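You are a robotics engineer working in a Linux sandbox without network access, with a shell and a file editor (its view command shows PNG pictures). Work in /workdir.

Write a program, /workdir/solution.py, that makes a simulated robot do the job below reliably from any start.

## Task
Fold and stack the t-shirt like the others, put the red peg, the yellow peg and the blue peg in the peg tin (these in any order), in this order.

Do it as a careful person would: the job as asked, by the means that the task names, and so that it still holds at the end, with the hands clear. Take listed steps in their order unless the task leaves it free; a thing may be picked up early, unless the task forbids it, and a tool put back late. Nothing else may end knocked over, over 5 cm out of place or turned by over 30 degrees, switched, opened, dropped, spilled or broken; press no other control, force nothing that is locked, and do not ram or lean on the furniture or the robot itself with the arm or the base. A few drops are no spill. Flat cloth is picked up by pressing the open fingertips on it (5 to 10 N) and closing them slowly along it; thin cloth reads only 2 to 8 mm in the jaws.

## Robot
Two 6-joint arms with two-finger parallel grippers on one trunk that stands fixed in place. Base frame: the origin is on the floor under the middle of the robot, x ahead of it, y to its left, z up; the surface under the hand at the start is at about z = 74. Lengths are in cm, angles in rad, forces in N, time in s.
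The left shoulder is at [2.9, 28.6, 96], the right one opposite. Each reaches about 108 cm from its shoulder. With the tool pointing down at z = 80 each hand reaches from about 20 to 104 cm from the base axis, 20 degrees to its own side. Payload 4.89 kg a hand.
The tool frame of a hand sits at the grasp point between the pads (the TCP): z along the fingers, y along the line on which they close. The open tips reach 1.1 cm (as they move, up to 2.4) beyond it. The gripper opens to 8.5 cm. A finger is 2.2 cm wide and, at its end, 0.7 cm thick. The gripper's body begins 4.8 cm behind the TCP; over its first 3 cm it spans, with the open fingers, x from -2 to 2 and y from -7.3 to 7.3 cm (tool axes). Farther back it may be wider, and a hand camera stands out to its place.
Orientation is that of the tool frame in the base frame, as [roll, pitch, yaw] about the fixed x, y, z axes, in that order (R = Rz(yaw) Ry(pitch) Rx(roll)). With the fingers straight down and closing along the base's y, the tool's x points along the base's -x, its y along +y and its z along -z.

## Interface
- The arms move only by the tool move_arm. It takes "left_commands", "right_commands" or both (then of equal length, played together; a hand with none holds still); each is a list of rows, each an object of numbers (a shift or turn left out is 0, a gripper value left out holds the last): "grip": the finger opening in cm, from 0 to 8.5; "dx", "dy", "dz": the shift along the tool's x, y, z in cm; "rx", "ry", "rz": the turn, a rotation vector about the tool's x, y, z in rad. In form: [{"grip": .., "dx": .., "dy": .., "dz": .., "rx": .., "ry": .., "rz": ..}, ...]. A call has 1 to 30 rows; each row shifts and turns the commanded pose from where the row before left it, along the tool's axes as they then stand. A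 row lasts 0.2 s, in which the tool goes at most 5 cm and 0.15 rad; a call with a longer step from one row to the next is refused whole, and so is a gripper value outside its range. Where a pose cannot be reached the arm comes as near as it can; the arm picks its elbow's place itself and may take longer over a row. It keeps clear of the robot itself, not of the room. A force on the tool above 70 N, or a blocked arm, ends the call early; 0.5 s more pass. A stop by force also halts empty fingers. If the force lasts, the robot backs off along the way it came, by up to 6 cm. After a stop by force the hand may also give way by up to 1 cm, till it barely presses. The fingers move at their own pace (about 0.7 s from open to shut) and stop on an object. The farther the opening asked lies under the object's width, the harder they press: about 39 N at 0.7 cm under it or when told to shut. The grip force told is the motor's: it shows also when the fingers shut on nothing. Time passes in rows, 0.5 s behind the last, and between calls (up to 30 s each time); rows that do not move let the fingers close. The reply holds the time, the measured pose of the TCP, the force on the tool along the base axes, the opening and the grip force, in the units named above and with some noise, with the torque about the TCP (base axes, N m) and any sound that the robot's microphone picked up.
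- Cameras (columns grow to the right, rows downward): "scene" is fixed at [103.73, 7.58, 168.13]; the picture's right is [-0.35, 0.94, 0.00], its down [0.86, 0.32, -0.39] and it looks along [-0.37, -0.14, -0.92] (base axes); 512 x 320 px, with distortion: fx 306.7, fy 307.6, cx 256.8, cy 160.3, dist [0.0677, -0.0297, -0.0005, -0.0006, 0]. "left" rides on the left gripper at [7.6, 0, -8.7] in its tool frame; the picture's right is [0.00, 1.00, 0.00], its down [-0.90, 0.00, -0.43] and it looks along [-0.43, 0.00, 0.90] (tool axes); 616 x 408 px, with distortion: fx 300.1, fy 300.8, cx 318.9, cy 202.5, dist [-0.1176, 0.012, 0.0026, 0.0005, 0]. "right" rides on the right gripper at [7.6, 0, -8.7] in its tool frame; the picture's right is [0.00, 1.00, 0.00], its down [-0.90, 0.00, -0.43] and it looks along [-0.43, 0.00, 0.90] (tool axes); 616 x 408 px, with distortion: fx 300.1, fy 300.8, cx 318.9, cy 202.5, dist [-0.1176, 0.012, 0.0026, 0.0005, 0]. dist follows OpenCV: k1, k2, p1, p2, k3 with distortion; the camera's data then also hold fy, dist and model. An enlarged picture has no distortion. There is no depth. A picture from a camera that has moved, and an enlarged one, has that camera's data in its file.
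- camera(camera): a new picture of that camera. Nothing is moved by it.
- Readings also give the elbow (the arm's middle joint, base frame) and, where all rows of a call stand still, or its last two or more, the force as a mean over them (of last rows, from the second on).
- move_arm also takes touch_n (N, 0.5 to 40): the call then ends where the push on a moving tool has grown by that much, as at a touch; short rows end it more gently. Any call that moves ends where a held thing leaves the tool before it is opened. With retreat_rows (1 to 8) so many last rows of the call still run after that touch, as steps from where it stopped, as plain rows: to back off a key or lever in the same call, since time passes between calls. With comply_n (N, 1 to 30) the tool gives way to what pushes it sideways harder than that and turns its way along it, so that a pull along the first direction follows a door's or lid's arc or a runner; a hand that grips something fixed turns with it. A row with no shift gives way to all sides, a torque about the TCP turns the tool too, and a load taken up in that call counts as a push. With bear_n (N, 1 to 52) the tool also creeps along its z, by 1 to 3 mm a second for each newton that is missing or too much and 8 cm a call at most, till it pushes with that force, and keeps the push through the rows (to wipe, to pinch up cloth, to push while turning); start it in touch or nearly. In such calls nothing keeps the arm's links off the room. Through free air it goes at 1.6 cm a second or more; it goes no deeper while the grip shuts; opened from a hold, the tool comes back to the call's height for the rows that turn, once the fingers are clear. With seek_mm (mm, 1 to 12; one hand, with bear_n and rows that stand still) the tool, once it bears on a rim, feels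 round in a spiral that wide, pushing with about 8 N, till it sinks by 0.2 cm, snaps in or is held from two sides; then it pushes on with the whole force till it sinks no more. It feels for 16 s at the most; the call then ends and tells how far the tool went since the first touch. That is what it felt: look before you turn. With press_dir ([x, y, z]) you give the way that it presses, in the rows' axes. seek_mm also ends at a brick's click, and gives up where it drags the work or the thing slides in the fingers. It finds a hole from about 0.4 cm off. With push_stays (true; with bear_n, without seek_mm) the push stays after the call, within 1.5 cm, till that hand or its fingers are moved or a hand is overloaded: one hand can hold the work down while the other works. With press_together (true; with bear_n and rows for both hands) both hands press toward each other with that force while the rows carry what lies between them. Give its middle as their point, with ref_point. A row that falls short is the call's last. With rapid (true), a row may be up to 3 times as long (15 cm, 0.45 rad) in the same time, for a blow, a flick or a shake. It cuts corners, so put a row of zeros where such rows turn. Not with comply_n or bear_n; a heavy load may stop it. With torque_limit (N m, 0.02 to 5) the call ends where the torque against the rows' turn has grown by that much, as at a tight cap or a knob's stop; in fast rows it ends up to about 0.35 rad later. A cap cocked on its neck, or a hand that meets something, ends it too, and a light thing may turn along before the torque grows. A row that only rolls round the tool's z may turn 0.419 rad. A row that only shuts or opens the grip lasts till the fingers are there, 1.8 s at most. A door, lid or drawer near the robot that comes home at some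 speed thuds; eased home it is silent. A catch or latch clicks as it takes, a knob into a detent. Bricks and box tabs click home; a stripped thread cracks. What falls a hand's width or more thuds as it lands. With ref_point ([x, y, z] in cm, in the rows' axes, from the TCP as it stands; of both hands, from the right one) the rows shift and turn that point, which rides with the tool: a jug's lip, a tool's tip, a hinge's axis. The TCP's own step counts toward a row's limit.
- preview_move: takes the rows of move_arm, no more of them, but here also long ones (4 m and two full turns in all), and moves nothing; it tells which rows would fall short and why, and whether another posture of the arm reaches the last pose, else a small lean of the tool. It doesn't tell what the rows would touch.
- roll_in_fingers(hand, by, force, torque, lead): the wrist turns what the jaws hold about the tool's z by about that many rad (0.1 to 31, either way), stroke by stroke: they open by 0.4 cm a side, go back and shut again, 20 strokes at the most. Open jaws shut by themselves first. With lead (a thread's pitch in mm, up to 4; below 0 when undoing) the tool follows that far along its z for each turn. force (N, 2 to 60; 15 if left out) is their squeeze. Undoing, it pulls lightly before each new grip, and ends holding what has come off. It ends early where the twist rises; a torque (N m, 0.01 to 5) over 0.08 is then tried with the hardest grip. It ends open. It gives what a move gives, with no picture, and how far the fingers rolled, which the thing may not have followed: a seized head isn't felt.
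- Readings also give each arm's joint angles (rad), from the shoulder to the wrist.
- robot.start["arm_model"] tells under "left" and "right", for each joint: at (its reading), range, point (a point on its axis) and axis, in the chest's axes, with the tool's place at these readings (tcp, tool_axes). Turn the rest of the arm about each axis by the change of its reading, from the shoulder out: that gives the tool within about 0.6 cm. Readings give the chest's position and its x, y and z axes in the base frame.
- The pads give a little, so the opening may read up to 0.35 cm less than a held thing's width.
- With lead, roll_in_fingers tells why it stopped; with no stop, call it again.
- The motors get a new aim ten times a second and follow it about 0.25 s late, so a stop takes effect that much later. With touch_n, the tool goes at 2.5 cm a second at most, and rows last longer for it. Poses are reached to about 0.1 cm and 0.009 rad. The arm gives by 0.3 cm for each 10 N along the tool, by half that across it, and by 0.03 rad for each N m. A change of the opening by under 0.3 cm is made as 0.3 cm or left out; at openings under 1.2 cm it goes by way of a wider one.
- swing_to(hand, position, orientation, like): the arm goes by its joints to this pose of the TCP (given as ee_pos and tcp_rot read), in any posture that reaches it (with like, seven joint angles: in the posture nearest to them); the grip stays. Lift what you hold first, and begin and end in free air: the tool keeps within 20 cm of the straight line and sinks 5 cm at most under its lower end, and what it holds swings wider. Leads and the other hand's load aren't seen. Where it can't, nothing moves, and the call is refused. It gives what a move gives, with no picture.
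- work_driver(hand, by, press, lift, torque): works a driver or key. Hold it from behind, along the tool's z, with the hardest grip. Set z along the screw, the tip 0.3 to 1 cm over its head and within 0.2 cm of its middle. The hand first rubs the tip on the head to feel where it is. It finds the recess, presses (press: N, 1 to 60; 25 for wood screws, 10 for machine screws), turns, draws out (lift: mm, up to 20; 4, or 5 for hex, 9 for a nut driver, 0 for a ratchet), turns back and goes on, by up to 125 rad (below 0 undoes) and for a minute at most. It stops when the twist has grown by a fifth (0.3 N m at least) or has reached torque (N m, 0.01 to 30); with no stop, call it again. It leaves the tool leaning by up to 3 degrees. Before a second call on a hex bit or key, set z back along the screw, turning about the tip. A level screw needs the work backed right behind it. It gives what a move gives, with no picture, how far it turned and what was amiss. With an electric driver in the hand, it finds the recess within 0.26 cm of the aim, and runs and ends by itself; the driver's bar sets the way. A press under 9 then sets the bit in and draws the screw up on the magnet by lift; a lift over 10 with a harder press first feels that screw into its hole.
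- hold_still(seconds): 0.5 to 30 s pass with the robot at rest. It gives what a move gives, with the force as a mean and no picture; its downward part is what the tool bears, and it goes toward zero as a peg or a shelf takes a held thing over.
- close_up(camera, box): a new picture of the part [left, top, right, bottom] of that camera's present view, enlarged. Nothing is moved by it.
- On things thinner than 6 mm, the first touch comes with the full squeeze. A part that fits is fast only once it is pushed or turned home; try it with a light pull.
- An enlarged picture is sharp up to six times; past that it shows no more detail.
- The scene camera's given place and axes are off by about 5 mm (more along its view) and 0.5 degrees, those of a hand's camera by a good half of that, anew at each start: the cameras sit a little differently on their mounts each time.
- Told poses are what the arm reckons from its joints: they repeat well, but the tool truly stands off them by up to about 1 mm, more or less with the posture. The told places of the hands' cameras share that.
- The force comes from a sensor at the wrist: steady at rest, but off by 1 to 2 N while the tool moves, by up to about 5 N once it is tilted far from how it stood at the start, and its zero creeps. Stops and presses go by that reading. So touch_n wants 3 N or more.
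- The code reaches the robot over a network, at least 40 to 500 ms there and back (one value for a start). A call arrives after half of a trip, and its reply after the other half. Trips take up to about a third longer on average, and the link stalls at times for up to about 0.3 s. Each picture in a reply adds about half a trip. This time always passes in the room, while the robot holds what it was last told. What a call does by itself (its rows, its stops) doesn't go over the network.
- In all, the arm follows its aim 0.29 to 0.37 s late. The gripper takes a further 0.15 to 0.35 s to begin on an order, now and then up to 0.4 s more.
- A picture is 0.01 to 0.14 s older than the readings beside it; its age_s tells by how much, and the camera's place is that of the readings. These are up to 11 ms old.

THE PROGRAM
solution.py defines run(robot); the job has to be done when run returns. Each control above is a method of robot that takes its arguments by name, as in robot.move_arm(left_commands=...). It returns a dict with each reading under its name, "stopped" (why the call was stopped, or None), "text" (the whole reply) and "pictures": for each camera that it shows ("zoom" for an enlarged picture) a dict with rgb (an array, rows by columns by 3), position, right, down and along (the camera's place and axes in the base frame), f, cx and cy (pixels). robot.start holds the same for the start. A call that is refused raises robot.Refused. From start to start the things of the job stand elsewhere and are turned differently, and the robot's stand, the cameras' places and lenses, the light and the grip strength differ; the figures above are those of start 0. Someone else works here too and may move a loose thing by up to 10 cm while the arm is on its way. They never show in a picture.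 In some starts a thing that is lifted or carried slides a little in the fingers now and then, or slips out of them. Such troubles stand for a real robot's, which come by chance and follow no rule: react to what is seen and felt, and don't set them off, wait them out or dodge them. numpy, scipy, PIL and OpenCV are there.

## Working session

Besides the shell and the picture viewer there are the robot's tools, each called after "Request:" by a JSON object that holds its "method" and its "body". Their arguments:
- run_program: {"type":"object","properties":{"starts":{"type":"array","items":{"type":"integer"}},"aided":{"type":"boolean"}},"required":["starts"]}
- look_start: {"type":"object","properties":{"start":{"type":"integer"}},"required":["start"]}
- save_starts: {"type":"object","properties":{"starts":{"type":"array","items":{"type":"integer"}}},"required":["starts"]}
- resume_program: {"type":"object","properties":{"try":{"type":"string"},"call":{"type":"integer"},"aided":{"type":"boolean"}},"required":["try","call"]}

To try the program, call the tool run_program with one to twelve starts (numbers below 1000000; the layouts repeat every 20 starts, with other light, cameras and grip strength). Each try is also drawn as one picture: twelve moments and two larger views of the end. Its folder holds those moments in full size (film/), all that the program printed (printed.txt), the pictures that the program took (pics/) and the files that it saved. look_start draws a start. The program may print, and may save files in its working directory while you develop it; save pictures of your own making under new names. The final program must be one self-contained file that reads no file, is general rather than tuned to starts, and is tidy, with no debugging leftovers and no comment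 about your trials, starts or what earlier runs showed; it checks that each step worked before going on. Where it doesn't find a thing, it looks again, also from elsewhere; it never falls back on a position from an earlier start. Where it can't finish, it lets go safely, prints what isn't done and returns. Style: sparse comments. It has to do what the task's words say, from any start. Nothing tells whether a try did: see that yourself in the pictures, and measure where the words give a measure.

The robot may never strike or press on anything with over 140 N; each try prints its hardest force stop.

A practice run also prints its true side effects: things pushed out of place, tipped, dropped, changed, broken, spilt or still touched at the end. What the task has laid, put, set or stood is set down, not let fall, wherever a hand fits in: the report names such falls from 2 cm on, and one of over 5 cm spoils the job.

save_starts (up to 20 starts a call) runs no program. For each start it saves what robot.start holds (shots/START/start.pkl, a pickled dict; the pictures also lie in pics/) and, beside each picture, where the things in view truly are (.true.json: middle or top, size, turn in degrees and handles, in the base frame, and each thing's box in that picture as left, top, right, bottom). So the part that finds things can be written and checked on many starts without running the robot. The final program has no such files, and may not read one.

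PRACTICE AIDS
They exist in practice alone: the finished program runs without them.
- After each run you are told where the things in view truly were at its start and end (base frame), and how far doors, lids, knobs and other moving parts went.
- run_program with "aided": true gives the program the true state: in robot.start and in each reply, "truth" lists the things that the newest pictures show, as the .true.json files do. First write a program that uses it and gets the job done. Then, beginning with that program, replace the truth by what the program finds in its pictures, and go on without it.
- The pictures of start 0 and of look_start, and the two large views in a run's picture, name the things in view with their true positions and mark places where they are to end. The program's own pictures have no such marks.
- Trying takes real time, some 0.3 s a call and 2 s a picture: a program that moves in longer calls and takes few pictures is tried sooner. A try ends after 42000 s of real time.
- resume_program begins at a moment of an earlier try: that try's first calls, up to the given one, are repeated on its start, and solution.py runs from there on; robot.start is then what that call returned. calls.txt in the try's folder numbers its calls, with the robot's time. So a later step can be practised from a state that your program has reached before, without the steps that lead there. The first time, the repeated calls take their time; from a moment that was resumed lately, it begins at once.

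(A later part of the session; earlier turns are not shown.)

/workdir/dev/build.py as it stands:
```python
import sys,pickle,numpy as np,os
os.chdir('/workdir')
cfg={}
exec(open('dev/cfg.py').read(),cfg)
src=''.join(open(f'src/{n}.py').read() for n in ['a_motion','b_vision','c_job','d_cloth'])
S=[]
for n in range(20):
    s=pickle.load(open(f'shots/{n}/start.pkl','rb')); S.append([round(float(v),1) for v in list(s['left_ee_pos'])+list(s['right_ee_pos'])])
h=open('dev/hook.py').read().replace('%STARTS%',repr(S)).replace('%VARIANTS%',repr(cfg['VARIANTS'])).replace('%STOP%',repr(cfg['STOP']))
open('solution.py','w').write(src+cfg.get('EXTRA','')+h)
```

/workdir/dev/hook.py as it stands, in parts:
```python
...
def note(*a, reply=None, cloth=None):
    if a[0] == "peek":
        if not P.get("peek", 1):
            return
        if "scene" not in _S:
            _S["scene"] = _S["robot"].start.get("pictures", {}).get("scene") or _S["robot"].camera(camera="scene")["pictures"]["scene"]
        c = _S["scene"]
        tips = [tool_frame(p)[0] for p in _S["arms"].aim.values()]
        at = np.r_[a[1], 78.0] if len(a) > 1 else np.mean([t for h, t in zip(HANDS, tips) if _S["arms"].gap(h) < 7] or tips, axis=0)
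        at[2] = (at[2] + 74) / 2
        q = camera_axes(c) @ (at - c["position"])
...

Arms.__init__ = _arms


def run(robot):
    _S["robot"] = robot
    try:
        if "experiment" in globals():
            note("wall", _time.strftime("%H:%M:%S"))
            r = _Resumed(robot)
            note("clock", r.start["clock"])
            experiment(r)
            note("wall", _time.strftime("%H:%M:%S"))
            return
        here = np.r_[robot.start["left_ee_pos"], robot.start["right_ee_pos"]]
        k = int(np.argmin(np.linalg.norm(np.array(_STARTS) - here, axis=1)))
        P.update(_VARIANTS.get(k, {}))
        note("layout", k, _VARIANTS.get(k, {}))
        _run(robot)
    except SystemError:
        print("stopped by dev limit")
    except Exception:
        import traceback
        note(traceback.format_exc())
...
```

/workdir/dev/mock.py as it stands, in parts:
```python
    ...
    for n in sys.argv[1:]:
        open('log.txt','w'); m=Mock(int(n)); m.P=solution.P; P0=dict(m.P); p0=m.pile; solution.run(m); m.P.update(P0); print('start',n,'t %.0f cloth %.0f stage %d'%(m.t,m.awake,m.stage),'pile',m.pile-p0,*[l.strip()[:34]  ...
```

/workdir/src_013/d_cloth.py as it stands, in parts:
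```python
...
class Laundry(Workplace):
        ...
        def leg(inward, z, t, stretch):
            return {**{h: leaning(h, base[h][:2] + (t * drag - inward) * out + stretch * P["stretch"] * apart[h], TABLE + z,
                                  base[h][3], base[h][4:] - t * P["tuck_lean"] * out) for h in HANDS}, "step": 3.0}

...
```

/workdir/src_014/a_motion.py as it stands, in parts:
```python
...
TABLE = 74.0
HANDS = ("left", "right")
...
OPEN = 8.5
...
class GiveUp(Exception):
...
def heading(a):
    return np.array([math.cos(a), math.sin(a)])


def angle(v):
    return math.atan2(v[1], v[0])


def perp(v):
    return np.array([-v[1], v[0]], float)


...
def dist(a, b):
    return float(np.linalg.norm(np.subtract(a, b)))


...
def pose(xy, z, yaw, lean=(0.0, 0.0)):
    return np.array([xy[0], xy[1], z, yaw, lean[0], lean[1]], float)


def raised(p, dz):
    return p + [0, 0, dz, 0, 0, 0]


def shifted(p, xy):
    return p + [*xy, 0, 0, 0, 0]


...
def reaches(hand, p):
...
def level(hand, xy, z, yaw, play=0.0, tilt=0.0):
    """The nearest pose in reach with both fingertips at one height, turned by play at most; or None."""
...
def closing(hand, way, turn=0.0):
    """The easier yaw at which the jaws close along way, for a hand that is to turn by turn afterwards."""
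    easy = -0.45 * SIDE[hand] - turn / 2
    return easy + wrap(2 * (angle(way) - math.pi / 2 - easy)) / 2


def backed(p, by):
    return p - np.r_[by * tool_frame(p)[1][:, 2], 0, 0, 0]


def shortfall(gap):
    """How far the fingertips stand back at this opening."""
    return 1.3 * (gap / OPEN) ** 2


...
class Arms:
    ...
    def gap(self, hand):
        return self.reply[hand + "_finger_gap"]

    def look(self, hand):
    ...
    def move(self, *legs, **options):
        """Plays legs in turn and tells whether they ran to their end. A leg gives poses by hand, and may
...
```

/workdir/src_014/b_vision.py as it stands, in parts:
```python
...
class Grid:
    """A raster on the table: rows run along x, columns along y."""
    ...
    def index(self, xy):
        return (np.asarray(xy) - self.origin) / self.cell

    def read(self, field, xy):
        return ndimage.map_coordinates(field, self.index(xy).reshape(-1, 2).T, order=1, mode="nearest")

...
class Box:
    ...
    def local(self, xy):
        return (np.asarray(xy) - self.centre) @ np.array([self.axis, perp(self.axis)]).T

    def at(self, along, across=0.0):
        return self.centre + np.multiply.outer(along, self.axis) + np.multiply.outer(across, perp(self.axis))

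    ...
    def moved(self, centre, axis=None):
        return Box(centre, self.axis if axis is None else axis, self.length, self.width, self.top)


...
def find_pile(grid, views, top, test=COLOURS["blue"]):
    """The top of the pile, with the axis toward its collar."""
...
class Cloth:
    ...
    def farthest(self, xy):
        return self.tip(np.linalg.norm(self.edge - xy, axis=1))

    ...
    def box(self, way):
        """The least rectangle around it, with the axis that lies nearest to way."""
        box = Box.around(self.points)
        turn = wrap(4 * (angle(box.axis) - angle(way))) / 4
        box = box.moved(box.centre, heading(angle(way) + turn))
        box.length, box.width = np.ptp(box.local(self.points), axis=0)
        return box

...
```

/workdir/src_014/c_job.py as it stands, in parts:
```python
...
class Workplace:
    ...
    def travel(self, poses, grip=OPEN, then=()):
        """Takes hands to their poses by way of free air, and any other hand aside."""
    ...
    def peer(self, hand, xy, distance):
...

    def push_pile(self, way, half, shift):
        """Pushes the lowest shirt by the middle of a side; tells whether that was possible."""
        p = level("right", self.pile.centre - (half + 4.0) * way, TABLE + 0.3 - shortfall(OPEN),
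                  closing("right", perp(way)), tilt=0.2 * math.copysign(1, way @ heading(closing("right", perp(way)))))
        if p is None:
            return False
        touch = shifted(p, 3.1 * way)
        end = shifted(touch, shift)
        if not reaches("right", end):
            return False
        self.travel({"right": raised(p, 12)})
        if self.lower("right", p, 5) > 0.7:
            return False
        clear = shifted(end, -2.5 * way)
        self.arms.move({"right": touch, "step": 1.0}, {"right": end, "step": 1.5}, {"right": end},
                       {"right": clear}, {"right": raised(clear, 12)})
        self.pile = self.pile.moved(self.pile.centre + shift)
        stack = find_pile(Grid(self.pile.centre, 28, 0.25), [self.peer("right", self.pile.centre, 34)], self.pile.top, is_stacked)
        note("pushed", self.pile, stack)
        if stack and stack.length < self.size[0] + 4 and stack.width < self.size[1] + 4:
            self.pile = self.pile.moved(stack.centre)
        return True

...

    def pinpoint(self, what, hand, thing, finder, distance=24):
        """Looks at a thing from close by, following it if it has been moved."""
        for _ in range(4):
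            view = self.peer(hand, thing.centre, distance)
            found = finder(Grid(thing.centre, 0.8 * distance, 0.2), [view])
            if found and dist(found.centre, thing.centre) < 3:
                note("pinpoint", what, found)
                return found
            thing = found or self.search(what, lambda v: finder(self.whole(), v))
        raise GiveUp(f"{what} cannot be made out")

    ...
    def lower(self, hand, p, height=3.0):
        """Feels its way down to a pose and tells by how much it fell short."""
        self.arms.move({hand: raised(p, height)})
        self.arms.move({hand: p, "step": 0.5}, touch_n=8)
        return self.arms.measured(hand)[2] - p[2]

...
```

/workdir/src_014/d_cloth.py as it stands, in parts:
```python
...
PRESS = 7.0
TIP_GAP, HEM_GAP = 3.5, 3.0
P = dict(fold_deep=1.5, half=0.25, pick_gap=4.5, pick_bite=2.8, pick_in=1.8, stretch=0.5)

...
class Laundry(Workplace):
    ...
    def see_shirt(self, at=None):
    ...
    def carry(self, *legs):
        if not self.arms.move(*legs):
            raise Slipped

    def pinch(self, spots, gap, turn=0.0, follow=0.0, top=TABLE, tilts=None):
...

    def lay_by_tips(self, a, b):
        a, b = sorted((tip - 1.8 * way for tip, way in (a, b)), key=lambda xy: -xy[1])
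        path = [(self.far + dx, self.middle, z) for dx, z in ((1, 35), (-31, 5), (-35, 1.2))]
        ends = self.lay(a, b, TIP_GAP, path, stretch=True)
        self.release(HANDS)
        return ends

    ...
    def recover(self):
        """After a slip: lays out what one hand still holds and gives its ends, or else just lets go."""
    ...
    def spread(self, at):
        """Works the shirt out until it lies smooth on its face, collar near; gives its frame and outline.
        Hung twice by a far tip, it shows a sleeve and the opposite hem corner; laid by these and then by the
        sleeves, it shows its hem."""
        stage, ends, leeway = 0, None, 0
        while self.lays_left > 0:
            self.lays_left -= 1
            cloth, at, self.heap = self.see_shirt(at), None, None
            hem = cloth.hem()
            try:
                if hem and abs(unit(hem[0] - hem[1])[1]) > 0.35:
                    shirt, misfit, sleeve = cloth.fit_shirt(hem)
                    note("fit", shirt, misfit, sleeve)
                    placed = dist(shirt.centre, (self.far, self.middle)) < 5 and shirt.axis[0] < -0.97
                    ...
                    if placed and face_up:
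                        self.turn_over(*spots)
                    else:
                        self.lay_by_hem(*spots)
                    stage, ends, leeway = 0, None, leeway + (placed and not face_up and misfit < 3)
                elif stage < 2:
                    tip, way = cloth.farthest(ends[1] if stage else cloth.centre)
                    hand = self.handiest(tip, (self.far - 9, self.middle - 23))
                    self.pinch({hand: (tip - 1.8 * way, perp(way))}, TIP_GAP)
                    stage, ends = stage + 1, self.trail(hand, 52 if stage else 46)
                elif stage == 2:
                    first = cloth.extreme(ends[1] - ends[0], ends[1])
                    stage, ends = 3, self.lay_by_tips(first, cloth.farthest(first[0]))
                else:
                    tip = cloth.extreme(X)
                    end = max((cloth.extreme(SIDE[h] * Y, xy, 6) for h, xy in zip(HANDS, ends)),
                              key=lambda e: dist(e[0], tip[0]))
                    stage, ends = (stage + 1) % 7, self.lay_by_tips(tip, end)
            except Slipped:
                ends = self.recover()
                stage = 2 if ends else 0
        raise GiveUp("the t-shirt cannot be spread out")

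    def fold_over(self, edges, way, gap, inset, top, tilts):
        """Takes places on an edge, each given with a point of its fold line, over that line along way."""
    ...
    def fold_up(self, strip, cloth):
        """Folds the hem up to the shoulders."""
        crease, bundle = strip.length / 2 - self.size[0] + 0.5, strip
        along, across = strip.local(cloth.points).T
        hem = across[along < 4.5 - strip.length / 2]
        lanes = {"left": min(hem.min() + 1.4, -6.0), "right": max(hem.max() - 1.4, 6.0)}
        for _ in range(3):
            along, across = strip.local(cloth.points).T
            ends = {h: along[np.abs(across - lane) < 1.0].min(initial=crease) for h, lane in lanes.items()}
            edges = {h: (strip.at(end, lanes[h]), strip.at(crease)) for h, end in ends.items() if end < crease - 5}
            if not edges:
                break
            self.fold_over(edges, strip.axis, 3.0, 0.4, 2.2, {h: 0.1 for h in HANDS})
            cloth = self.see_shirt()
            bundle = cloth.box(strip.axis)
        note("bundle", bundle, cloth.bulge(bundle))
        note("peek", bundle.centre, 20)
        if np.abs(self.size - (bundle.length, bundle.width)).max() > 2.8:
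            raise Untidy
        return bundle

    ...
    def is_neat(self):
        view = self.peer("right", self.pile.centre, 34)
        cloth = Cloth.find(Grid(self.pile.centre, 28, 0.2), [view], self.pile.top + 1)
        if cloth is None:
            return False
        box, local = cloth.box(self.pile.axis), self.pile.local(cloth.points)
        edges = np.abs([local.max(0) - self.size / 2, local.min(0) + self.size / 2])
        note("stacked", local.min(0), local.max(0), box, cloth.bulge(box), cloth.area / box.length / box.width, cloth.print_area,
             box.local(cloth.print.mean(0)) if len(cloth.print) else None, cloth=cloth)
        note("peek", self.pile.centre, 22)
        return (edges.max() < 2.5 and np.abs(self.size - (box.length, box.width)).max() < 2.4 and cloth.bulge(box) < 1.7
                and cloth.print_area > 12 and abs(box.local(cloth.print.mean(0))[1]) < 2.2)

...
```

View /workdir/v/a.png

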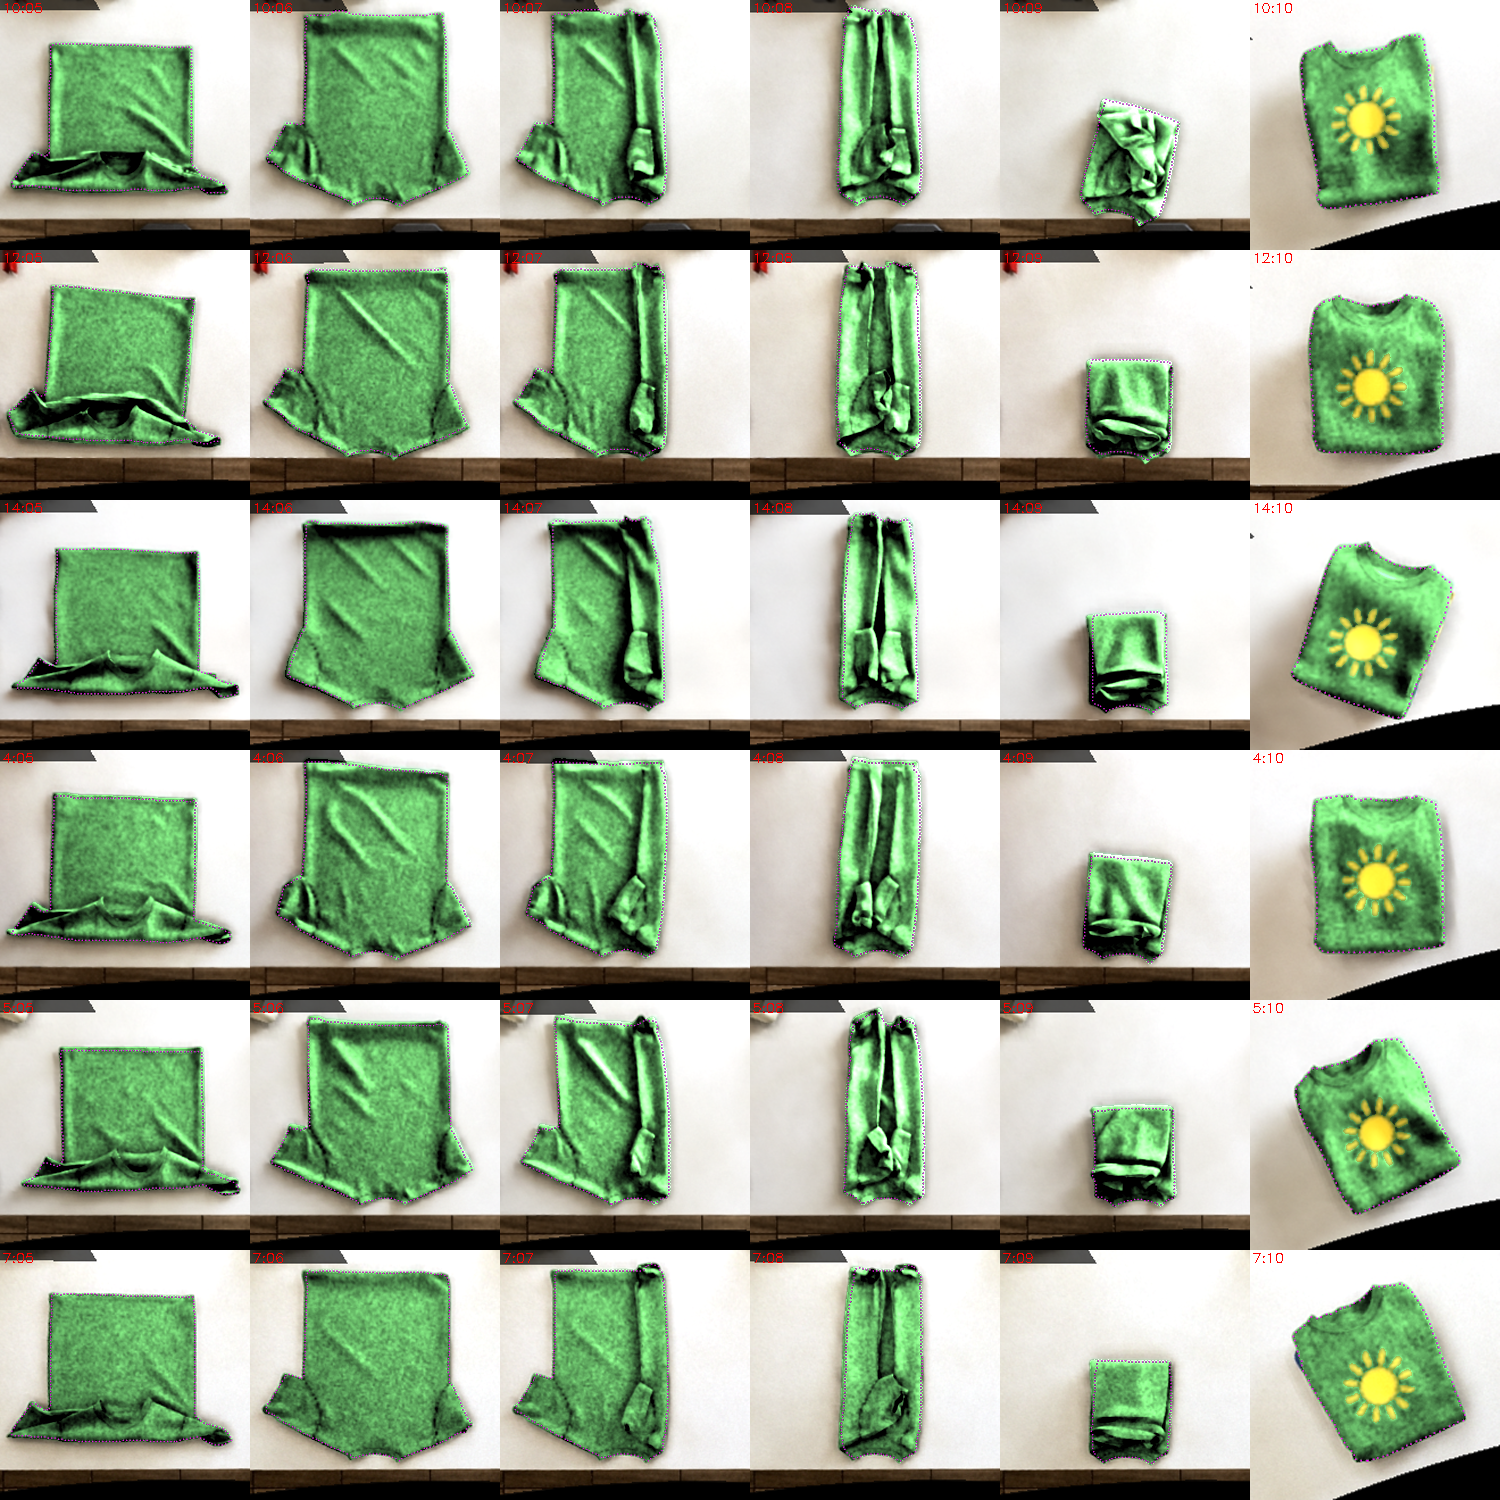

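```bash
cd /workdir; ls runs/014_start4/film | tr '\n' ' '; python3 - <<'E'
import cv2,glob,numpy as np
ims=[]
for d in sorted(glob.glob('/workdir/runs/014_*')):
    im=cv2.imread(d+'/film.png')[600:]
    ims.append(cv2.resize(im,(960,300),interpolation=cv2.INTER_AREA))
cv2.imwrite('/workdir/v/a.png',np.vstack([np.hstack(ims[i:i+2]) for i in (0,2,4)]))
E
```

```text
00_0s.png 01_36s.png 02_60s.png 03_79s.png 04_106s.png 05_137s.png 06_174s.png 07_222s.png 08_279s.png 09_327s.png 10_410s.png 11_491s.png 
```

View /workdir/v/a.png

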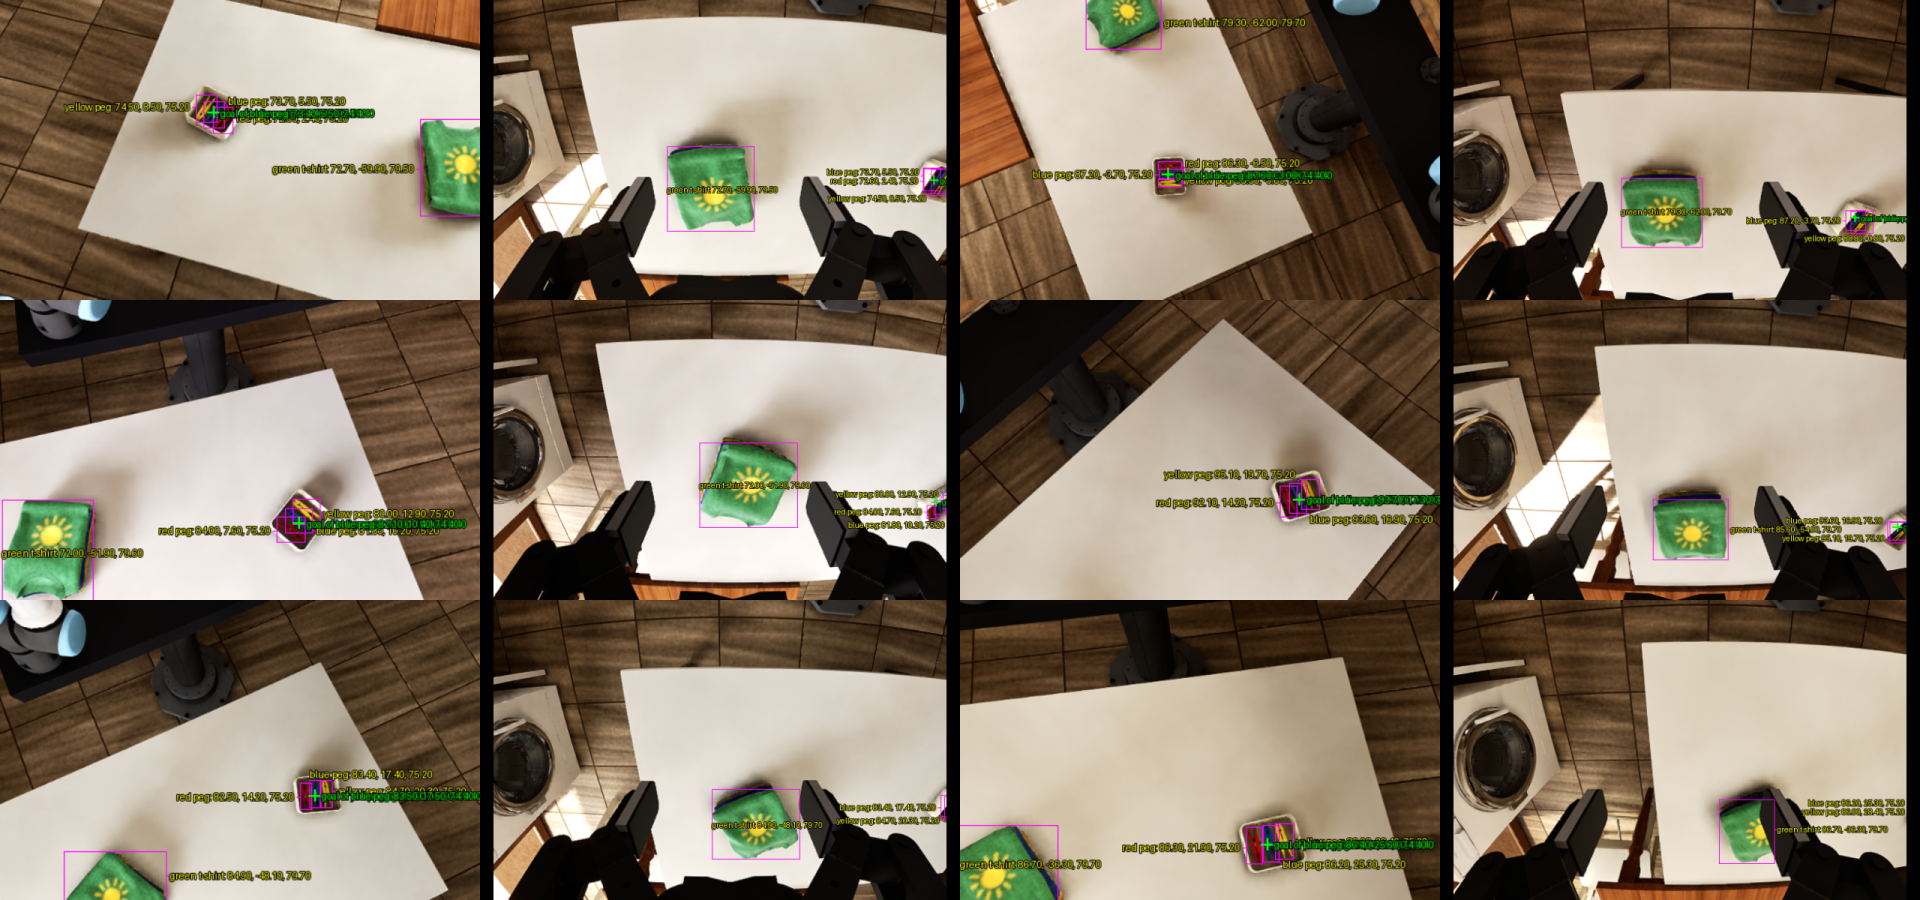

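```bash
cd /workdir; python3 - <<'E'
def sub(path, old, new, count=1):
    s=open(path).read()
    assert old in s, (path, old[:60])
    open(path,'w').write(s.replace(old,new,count))
c='src/c_job.py'
s=open(c).read()
i,j=s.index('    def push_pile'),s.index('    def pinpoint(self')
s=s[:i]+'''    def push_pile(self, way, depth, shift):
        """Pushes the lowest shirt by the side that lies depth before the pile's middle; tells whether it could."""
        yaw = closing("right", perp(way))
        start = self.pile.centre - (self.size @ np.abs(self.pile.local(self.pile.centre + way)) / 2 + 4) * way
        p = level("right", start, TABLE + 0.3 - shortfall(OPEN), yaw, tilt=0.2 * way @ heading(yaw))
        if p is None:
            return False
        touch = shifted(p, self.pile.centre - (depth + 0.9) * way - start)
        end, clear = shifted(touch, shift), shifted(touch, shift - 3 * way)
        if not reaches("right", end):
            return False
        self.travel({"right": raised(p, 12)})
        if self.lower("right", p, 5) > 0.7:
            return False
        self.arms.move({"right": touch, "step": 1.0}, {"right": end, "step": 1.5}, {"right": end},
                       {"right": clear}, {"right": raised(clear, 12)})
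        self.pile = self.pile.moved(self.pile.centre + shift)
        view = self.peer("right", self.pile.centre, 34)
        stack = find_pile(Grid(self.pile.centre, 28, 0.25), [view], self.pile.top, is_stacked)
        note("pushed", self.pile, stack)
        if stack and stack.length < self.size[0] + 4 and stack.width < self.size[1] + 4:
            self.pile = self.pile.moved(stack.centre)
        return True

    def return_pile(self):
        """Pushes the pile back from its near and its long sides, learning where the fingers meet them."""
        home = self.pile_home
        if home is None:
            return
        depths = {(1, 0): self.size[0] / 2, (0, 1): self.size[1] / 2, (0, -1): self.size[1] / 2}
        for _ in range(8):
            along, across = -home.local(self.pile.centre)
            part = along if along < 15 else along - 7
            if abs(across) > max(0.2 * along, 0.9) and (0, np.sign(across)) in depths:
                side, shift = (0, np.sign(across)), (0, across)
            elif along > 0.7 and (1, 0) in depths:
                side, shift = (1, 0), (part, np.clip(across, -0.3 * part, 0.3 * part))
            else:
                break
            way, shift = home.at(*side) - home.centre, home.at(*shift) - home.centre
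            goal = self.pile.centre + shift
            if self.push_pile(way, depths[side], shift):
                depths[side] -= np.clip((goal - self.pile.centre) @ way, -1.5, 1.5)
            else:
                del depths[side]
        if dist(self.pile.centre, home.centre) > 4:
            raise GiveUp("the pile is not back in its place")

'''+s[j:]
open(c,'w').write(s)

d='src/d_cloth.py'
sub(d,'''        if not self.arms.move(*legs):
            self.arms.move(legs[-1])
''','''        back = {h: raised(self.arms.aim[h], 0.8) for h in edges}
        if not self.arms.move(*legs):
            self.arms.move(min(back, legs[-1], key=lambda leg: sum(dist(leg[h][:2], self.arms.aim[h][:2]) for h in edges)))
''')
s=open(d).read()
i,j=s.index('        crease, bundle = strip.length'),s.index('        note("bundle"')
s=s[:i]+'''        crease, bundle = strip.length / 2 - self.size[0] + 0.5, strip
        along, across = strip.local(cloth.points).T
        hem = across[along < 4.5 - strip.length / 2]
        lanes = {"left": min(hem.min() + 1.4, -6.0), "right": max(hem.max() - 1.4, 6.0)}
        for _ in range(3):
            along, across = strip.local(cloth.points).T
            ends = {h: np.percentile([along[np.abs(across - t * lane) < 0.3].min(initial=crease)
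                                      for t in np.linspace(0, 1, 9)], 65) for h, lane in lanes.items()}
            edges = {h: (strip.at(end, lanes[h]), strip.at(crease)) for h, end in ends.items() if end < crease - 5}
            if not edges:
                break
            self.fold_over(edges, strip.axis, P["up_gap"], P["up_bite"] - P["up_gap"], 2.2, {h: 0.1 for h in HANDS})
            cloth = self.see_shirt()
            bundle = cloth.box(strip.axis)
'''+s[j:]
open(d,'w').write(s)
sub(d,'fold_deep=1.5, half=0.25,','fold_deep=1.5, half=0.35, up_gap=4.0, up_bite=2.9,')
sub(d,'''        note("peek", self.pile.centre, 22)
''','''        note("peek", self.pile.centre, 22)
        note("around", self)
''')
sub(d,'''        return (edges.max() < 2.5''','''        if P.pop("redo", 0):
            return False
        return (edges.max() < 2.5''')

h='dev/hook.py'
sub(h,'''    if a[0] == "peek":
''','''    if a[0] == "around":
        job = a[1]
        for way, lean, far in ((0, 0, 26), (job.pile.axis, 0.3, 24), (-job.pile.axis, 0.5, 22), (job.pile.axis, 1.1, 20), (-perp(job.pile.axis), 0.9, 22)):
            p = backed(pose(job.pile.centre, job.pile.top + 2, angle(job.pile.axis) + (0 if lean != 0.9 else math.pi / 2), np.multiply(way, lean) * np.ones(2)), far)
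            if reaches("right", p):
                job.travel({"right": p}, then=[{"right": p}])
                job.arms.look("right")
        a = a[:1]
    if a[0] == "peek":
''')
sub(h,'''Arms.__init__ = _arms
''','''Arms.__init__ = _arms
_play = Arms._play


def _faulty(self, track, hands, options):
    import inspect
    names = [f.function for f in inspect.stack(0)]
    for fault in P.get("faults", []):
        where, nth, part, lose = fault
        if where in names and len(track) > 8 and not options and all(self.gap(h) < 1.5 for h in lose):
            fault[1] -= 1
            if nth == 1:
                _play(self, track[:int(part * len(track))], hands, options)
                note("FAULT", fault)
                for g in (2.5, 0.0):
                    _play(self, [{h: (self.aim[h], g) for h in lose}] + [{h: (self.aim[h], None) for h in lose}] * 3, lose, {})
                return False
    return _play(self, track, hands, options)


Arms._play = _faulty
''')
E
cat > dev/cfg.py <<'E'
VARIANTS={0:dict(redo=1),11:dict(redo=1),
 13:dict(faults=[["stack",1,0.6,["left"]]]),
 15:dict(faults=[["stack",1,0.75,["left","right"]]]),
 17:dict(faults=[["fold_sides",2,0.35,["left"]],["fold_up",1,0.25,["left"]]]),
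 19:dict(faults=[["lay_by_hem",2,0.3,["right"]]])}
STOP=(1100,12000)
EXTRA=''
E
sed -i 's/m.P.update(P0);/m.P.clear(); m.P.update(P0);/' dev/mock.py; python3 dev/build.py; for k in 0 13 17 19 4; do timeout 550 python3 dev/mock.py $k | grep -v missed | cut -c1-150;  grep -E "^(pushed|FAULT|failed|put down|Trace|Value|Key|Type|Index)" /tmp/mock/log.txt | cut -c1-60 | tr '\n' '|'; echo; done
```

```text
call 129 stage 10 right err 0.0 dq 0.26 [ 55.8 -31.2  82.4] [-0.1  0.6  2.5  3.9  1.4 -1.7]
call 223 stage 10 right err 0.0 dq 0.26 [ 55.8 -31.2  82.4] [-0.1  0.6  2.5  3.9  1.4 -1.7]
start 0 t 506 cloth 260 stage 11 pile [0. 0.] dock shift [ 0. 30.] park peg red right [ 93. -19.] 3.9 park peg yellow right [65. 30.] 1. park peg blue
pushed Box(70.2,-59.0 6deg 21.8x17.8 top 78.2) Box(70.4,-59.|pushed Box(70.1,-59.0 6deg 21.8x17.8 top 78.2) Box(70.3,-59.|
call 160 stage 11 right err 0.0 dq 0.15 [ 46.5 -43.   80.6] [-0.4  0.2  2.5  2.9  1.5 -0.2]
call 161 stage 11 right err 0.0 dq 0.02 [ 46.5 -43.   75.6] [-0.4  0.4  2.6  3.1  1.5 -0.2]
Not done: the t-shirt cannot be spread out
start 13 t 572 cloth 190 stage 11 pile [0.1 0.2] dock shift [-12.  15.] park tin [93. 22.] 2.59 park peg yellow left [55. 33.] 4.9 park peg blue left 
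FAULT ['stack', 0, 0.6, ['left']]|failed|put down ['left', 'right']|pushed Box(62.1,-45.9 -10deg 21.9x17.8 top 78.2) Box(62.3,-4|pushed Box(74.2,-48.0 -10deg 21.9x17.8 top 78.2) Box(74.3,-4|put down []|put down []|put down []|put down []|put down []|put down []|put down []|put down []|put down []|put down []|put down []|put down []|put down []|put down []|put down []|put down []|put down []|put down []|put down []|put down []|
call 165 stage 10 right err 0.0 dq 0.27 [ 53.8 -31.   82.4] [-0.1  0.6  2.6  4.   1.5 -1.6]
start 17 t 412 cloth 194 stage 11 pile [-0.1 -0.1] dock shift [-15.  30.] park tin [93.5 20. ] 2.44 park peg red left [72.5 30. ] 1.95 park peg yellow
FAULT ['fold_sides', 0, 0.35, ['left']]|FAULT ['fold_up', 0, 0.25, ['left']]|pushed Box(65.1,-57.1 -0deg 21.6x17.6 top 78.2) Box(65.3,-57|pushed Box(73.3,-57.1 -0deg 21.6x17.6 top 78.2) Box(73.5,-57|pushed Box(80.3,-57.1 -0deg 21.6x17.6 top 78.2) Box(80.3,-57|
call 155 stage 8 left err 0.0 dq 0.47 [30.4 54.2 76.8] [-1.4  0.2  2.6  2.1  1.2 -2.7]
call 156 stage 8 left err 0.0 dq 0.00 [30.4 54.2 76.8] [-1.4  0.2  2.6  2.1  1.2 -2.7]
Not done: the t-shirt cannot be found
start 19 t 385 cloth 94 stage 10 pile [0. 0.] dock shift [-18.  27.] park tin [94.5 27. ] 2.46 park peg red left [78.5 32. ] 3.95 park peg yellow left
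FAULT ['lay_by_hem', 0, 0.3, ['right']]|put down []|
call 141 stage 10 right err 0.0 dq 0.26 [ 55.1 -29.6  82.4] [-0.   0.6  2.5  3.9  1.6 -1.6]
start 4 t 370 cloth 153 stage 11 pile [-0.1 -0.1] dock shift [-15.  18.] park tin [96. 17.] 1.99 park peg red left [69. 33.] 4.95 park peg yellow left
pushed Box(66.5,-46.6 -0deg 21.8x17.8 top 78.2) Box(66.6,-46|pushed Box(74.8,-46.6 -0deg 21.8x17.8 top 78.2) Box(74.9,-46|pushed Box(81.8,-46.6 -0deg 21.8x17.8 top 78.2) Box(81.8,-46|
```

```bash
cd /workdir; python3 - <<'E'
def sub(path, old, new, count=1):
    s=open(path).read()
    assert old in s, (path, old[:60])
    open(path,'w').write(s.replace(old,new,count))
d='src/d_cloth.py'
sub(d,'''    def lay_by_tips(self, a, b):
        a, b = sorted((tip - 1.8 * way for tip, way in (a, b)), key=lambda xy: -xy[1])''','''    def lay_by_tips(self, a, b, inset):
        a, b = sorted((tip - inset * way for tip, way in (a, b)), key=lambda xy: -xy[1])''')
sub(d,'''        stage, ends, leeway = 0, None, 0
''','''        stage, ends, leeway, inset = 0, None, 0, TIP_INSET
''')
sub(d,"(tip - 1.8 * way, perp(way))","(tip - inset * way, perp(way))")
sub(d,"cloth.farthest(first[0]))","cloth.farthest(first[0]), inset)")
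sub(d,'''self.lay_by_tips(tip, end)
            except Slipped:
                ends = self.recover()
                stage = 2 if ends else 0
''','''self.lay_by_tips(tip, end, inset)
                inset = TIP_INSET
            except Slipped:
                ends = self.recover()
                stage, inset = 2 if ends else 0, min(inset + 0.7, 4.5)
''')
sub(d,"TIP_GAP, HEM_GAP = 3.5, 3.0","TIP_GAP, TIP_INSET, HEM_GAP = 3.5, 1.8, 3.0")
E
python3 dev/build.py; timeout 500 python3 dev/mock.py 11 4 | grep -v missed | cut -c1-130
```

```text
call 159 stage 10 right err 0.0 dq 0.19 [ 52.6 -32.2  82.6] [-0.2  0.4  2.6  3.6  1.4 -1.8]
call 168 stage 11 right err 0.0 dq 0.71 [ 74.6 -22.5 101.7] [ 0.1  0.9  0.5  0.9  1.6 -0. ]
call 272 stage 10 right err 0.0 dq 0.19 [ 52.7 -32.1  82.6] [-0.2  0.4  2.6  3.6  1.4 -1.8]
call 281 stage 11 right err 0.0 dq 0.72 [ 74.7 -22.3 101.7] [ 0.1  0.9  0.5  0.9  1.6 -0. ]
start 11 t 605 cloth 309 stage 11 pile [0.  0.1] dock shift [-0. 24.] park tin [97. 15.] 1.99 park peg red right [ 92. -24.] 4.0 p
call 141 stage 10 right err 0.0 dq 0.26 [ 55.1 -29.6  82.4] [-0.   0.6  2.5  3.9  1.6 -1.6]
start 4 t 370 cloth 153 stage 11 pile [-0.1 -0.1] dock shift [-15.  18.] park tin [96. 17.] 1.99 park peg red left [69. 33.] 4.95 
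```

```bash
cd /workdir && cat dev/cfg.py && cat dev/build.py && cat dev/hook.py && wc -l src/*.py solution.py
```

```text
VARIANTS={0:dict(redo=1),11:dict(redo=1),
 13:dict(faults=[["stack",1,0.6,["left"]]]),
 15:dict(faults=[["stack",1,0.75,["left","right"]]]),
 17:dict(faults=[["fold_sides",2,0.35,["left"]],["fold_up",1,0.25,["left"]]]),
 19:dict(faults=[["lay_by_hem",2,0.3,["right"]]])}
STOP=(1100,12000)
EXTRA=''
import sys,pickle,numpy as np,os
os.chdir('/workdir')
cfg={}
exec(open('dev/cfg.py').read(),cfg)
src=''.join(open(f'src/{n}.py').read() for n in ['a_motion','b_vision','c_job','d_cloth'])
S=[]
for n in range(20):
    s=pickle.load(open(f'shots/{n}/start.pkl','rb')); S.append([round(float(v),1) for v in list(s['left_ee_pos'])+list(s['right_ee_pos'])])
h=open('dev/hook.py').read().replace('%STARTS%',repr(S)).replace('%VARIANTS%',repr(cfg['VARIANTS'])).replace('%STOP%',repr(cfg['STOP']))
open('solution.py','w').write(src+cfg.get('EXTRA','')+h)


import time as _time
import os as _os
np.set_printoptions(precision=1, suppress=True, linewidth=220)
_S = dict(robot=None, t0=_time.time(), n=0, last=_time.time(), pic=0, pile=None, green=None)
_STARTS = %STARTS%
_VARIANTS = %VARIANTS%
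_STOP = %STOP%


def _fmt(a):
    if isinstance(a, Box):
        return "Box(%.1f,%.1f %.0fdeg %.1fx%.1f top %.1f)" % (*a.centre, math.degrees(angle(a.axis)), a.length, a.width, a.top)
    if isinstance(a, dict):
        return "{" + " ".join("%s:%s" % (k, _fmt(v)) for k, v in a.items()) + "}"
    if isinstance(a, (float, np.floating)):
        return "%.2f" % a
    if isinstance(a, np.ndarray) and a.shape == (6,):
        return "[%.1f %.1f %.1f|%.2f|%.2f %.2f]" % tuple(a)
    return str(a)


def note(*a, reply=None, cloth=None):
    if a[0] == "around":
        job = a[1]
        for way, lean, far in ((0, 0, 26), (job.pile.axis, 0.3, 24), (-job.pile.axis, 0.5, 22), (job.pile.axis, 1.1, 20), (-perp(job.pile.axis), 0.9, 22)):
            p = backed(pose(job.pile.centre, job.pile.top + 2, angle(job.pile.axis) + (0 if lean != 0.9 else math.pi / 2), np.multiply(way, lean) * np.ones(2)), far)
            if reaches("right", p):
                job.travel({"right": p}, then=[{"right": p}])
                job.arms.look("right")
        a = a[:1]
    if a[0] == "peek":
        if not P.get("peek", 1):
            return
        if "scene" not in _S:
            _S["scene"] = _S["robot"].start.get("pictures", {}).get("scene") or _S["robot"].camera(camera="scene")["pictures"]["scene"]
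        c = _S["scene"]
        tips = [tool_frame(p)[0] for p in _S["arms"].aim.values()]
        at = np.r_[a[1], 78.0] if len(a) > 1 else np.mean([t for h, t in zip(HANDS, tips) if _S["arms"].gap(h) < 7] or tips, axis=0)
        at[2] = (at[2] + 74) / 2
        q = camera_axes(c) @ (at - c["position"])
        w = min((a[2] if len(a) > 2 else 38) * c["f"] / q[2], 200)
        u, v = np.clip(q[0] / q[2] * c["f"] + c["cx"], w, 511 - w), np.clip(q[1] / q[2] * c["f"] + c["cy"], 0.75 * w, 319 - 0.75 * w)
        reply = _S["robot"].close_up(camera="scene", box=[int(u - w), int(v - 0.75 * w), int(u + w), int(v + 0.75 * w)])
    s = " ".join(map(_fmt, a))
    if reply is not None:
        _S["n"] += 1
        now = _time.time()
        _S["t"] = reply.get("clock", _S.get("t", 0))
        s = "  #%d t=%.1f r=%.0f %s" % (_S["n"], _S["t"], now - _S["last"], s)
        _S["last"] = now
        if a[0] == "move":
            for h, p in a[2].items():
                e = np.array(reply[h + "_ee_pos"]) - tool_frame(p)[0]
                s += " %s(e=%.1f g=%.2f F=%s)" % (h[0], np.linalg.norm(e), reply[h + "_finger_gap"], np.round(reply[h + "_ft_force"]).astype(int))
            if reply["stopped"]:
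                s += " STOP " + reply["stopped"][:90]
            for line in reply.get("text", "").splitlines():
                if any(w in line for w in ("short", "sound", "heard", "clear of")):
                    s += " TEXT " + line[:200]
        else:
            pile = ""
            for t in reply.get("truth") or []:
                if t["name"].startswith("green"):
                    g = " truth %s neck %s open %s top %s" % (t.get("own_corners"), t.get("neck"), t.get("lies_open"), t.get("top_z"))
                    if g != _S["green"]:
                        s += g
                    _S["green"] = g
                if t["name"].startswith("folded"):
                    pile += " %s %s %s/%s" % (t["name"].split()[1], t["centre"], t["yaw"] + 90, t["tilt"])
            if pile and pile != _S["pile"]:
                s += pile
                _S["pile"] = pile
    if cloth is not None:
        _S["pic"] += 1
        ims = []
        for (v, z), (rgb, seen) in list(cloth.grid.samples.items())[-2:]:
            im = np.clip(rgb[..., ::-1] * 260, 0, 255).astype(np.uint8)
            im[~seen] //= 3
            for q in cloth.grid.index(cloth.edge[::3]):
                cv2.circle(im, (int(round(q[1])), int(round(q[0]))), 0, (255, 0, 255), -1)
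            ims.append(im[::-1, ::-1])
        cv2.imwrite("map%02d.png" % _S["pic"], np.hstack(ims))
        s += " map%02d" % _S["pic"]
    with open("log.txt", "a") as f:
        f.write(s + "\n")
    if _STOP and reply is not None and (_S["t"] > _STOP[0] or _time.time() - _S["t0"] > _STOP[1]):
        raise SystemError("stop")


class _Resumed:
    def __init__(self, robot):
        self._r = robot
        rep = robot.hold_still(seconds=0.5)
        pics = {h: robot.camera(camera=h)["pictures"][h] for h in HANDS}
        self.start = {**rep, "pictures": pics}

    def __getattr__(self, n):
        return getattr(self._r, n)


_run = run
_init = Arms.__init__


def _arms(self, robot):
    _init(self, robot)
    _S["arms"] = self


Arms.__init__ = _arms
_play = Arms._play


def _faulty(self, track, hands, options):
    import inspect
    names = [f.function for f in inspect.stack(0)]
    for fault in P.get("faults", []):
        where, nth, part, lose = fault
        if where in names and len(track) > 8 and not options and all(self.gap(h) < 1.5 for h in lose):
            fault[1] -= 1
            if nth == 1:
                _play(self, track[:int(part * len(track))], hands, options)
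                note("FAULT", fault)
                for g in (2.5, 0.0):
                    _play(self, [{h: (self.aim[h], g) for h in lose}] + [{h: (self.aim[h], None) for h in lose}] * 3, lose, {})
                return False
    return _play(self, track, hands, options)


Arms._play = _faulty


def run(robot):
    _S["robot"] = robot
    try:
        if "experiment" in globals():
            note("wall", _time.strftime("%H:%M:%S"))
            r = _Resumed(robot)
            note("clock", r.start["clock"])
            experiment(r)
            note("wall", _time.strftime("%H:%M:%S"))
            return
        here = np.r_[robot.start["left_ee_pos"], robot.start["right_ee_pos"]]
        k = int(np.argmin(np.linalg.norm(np.array(_STARTS) - here, axis=1)))
        P.update(_VARIANTS.get(k, {}))
        note("layout", k, _VARIANTS.get(k, {}))
        _run(robot)
    except SystemError:
        print("stopped by dev limit")
    except Exception:
        import traceback
        note(traceback.format_exc())
        print(traceback.format_exc()[-150:])
   211 src/a_motion.py
   337 src/b_vision.py
   383 src/c_job.py
   378 src/d_cloth.py
  1464 solution.py
  2773 total
```

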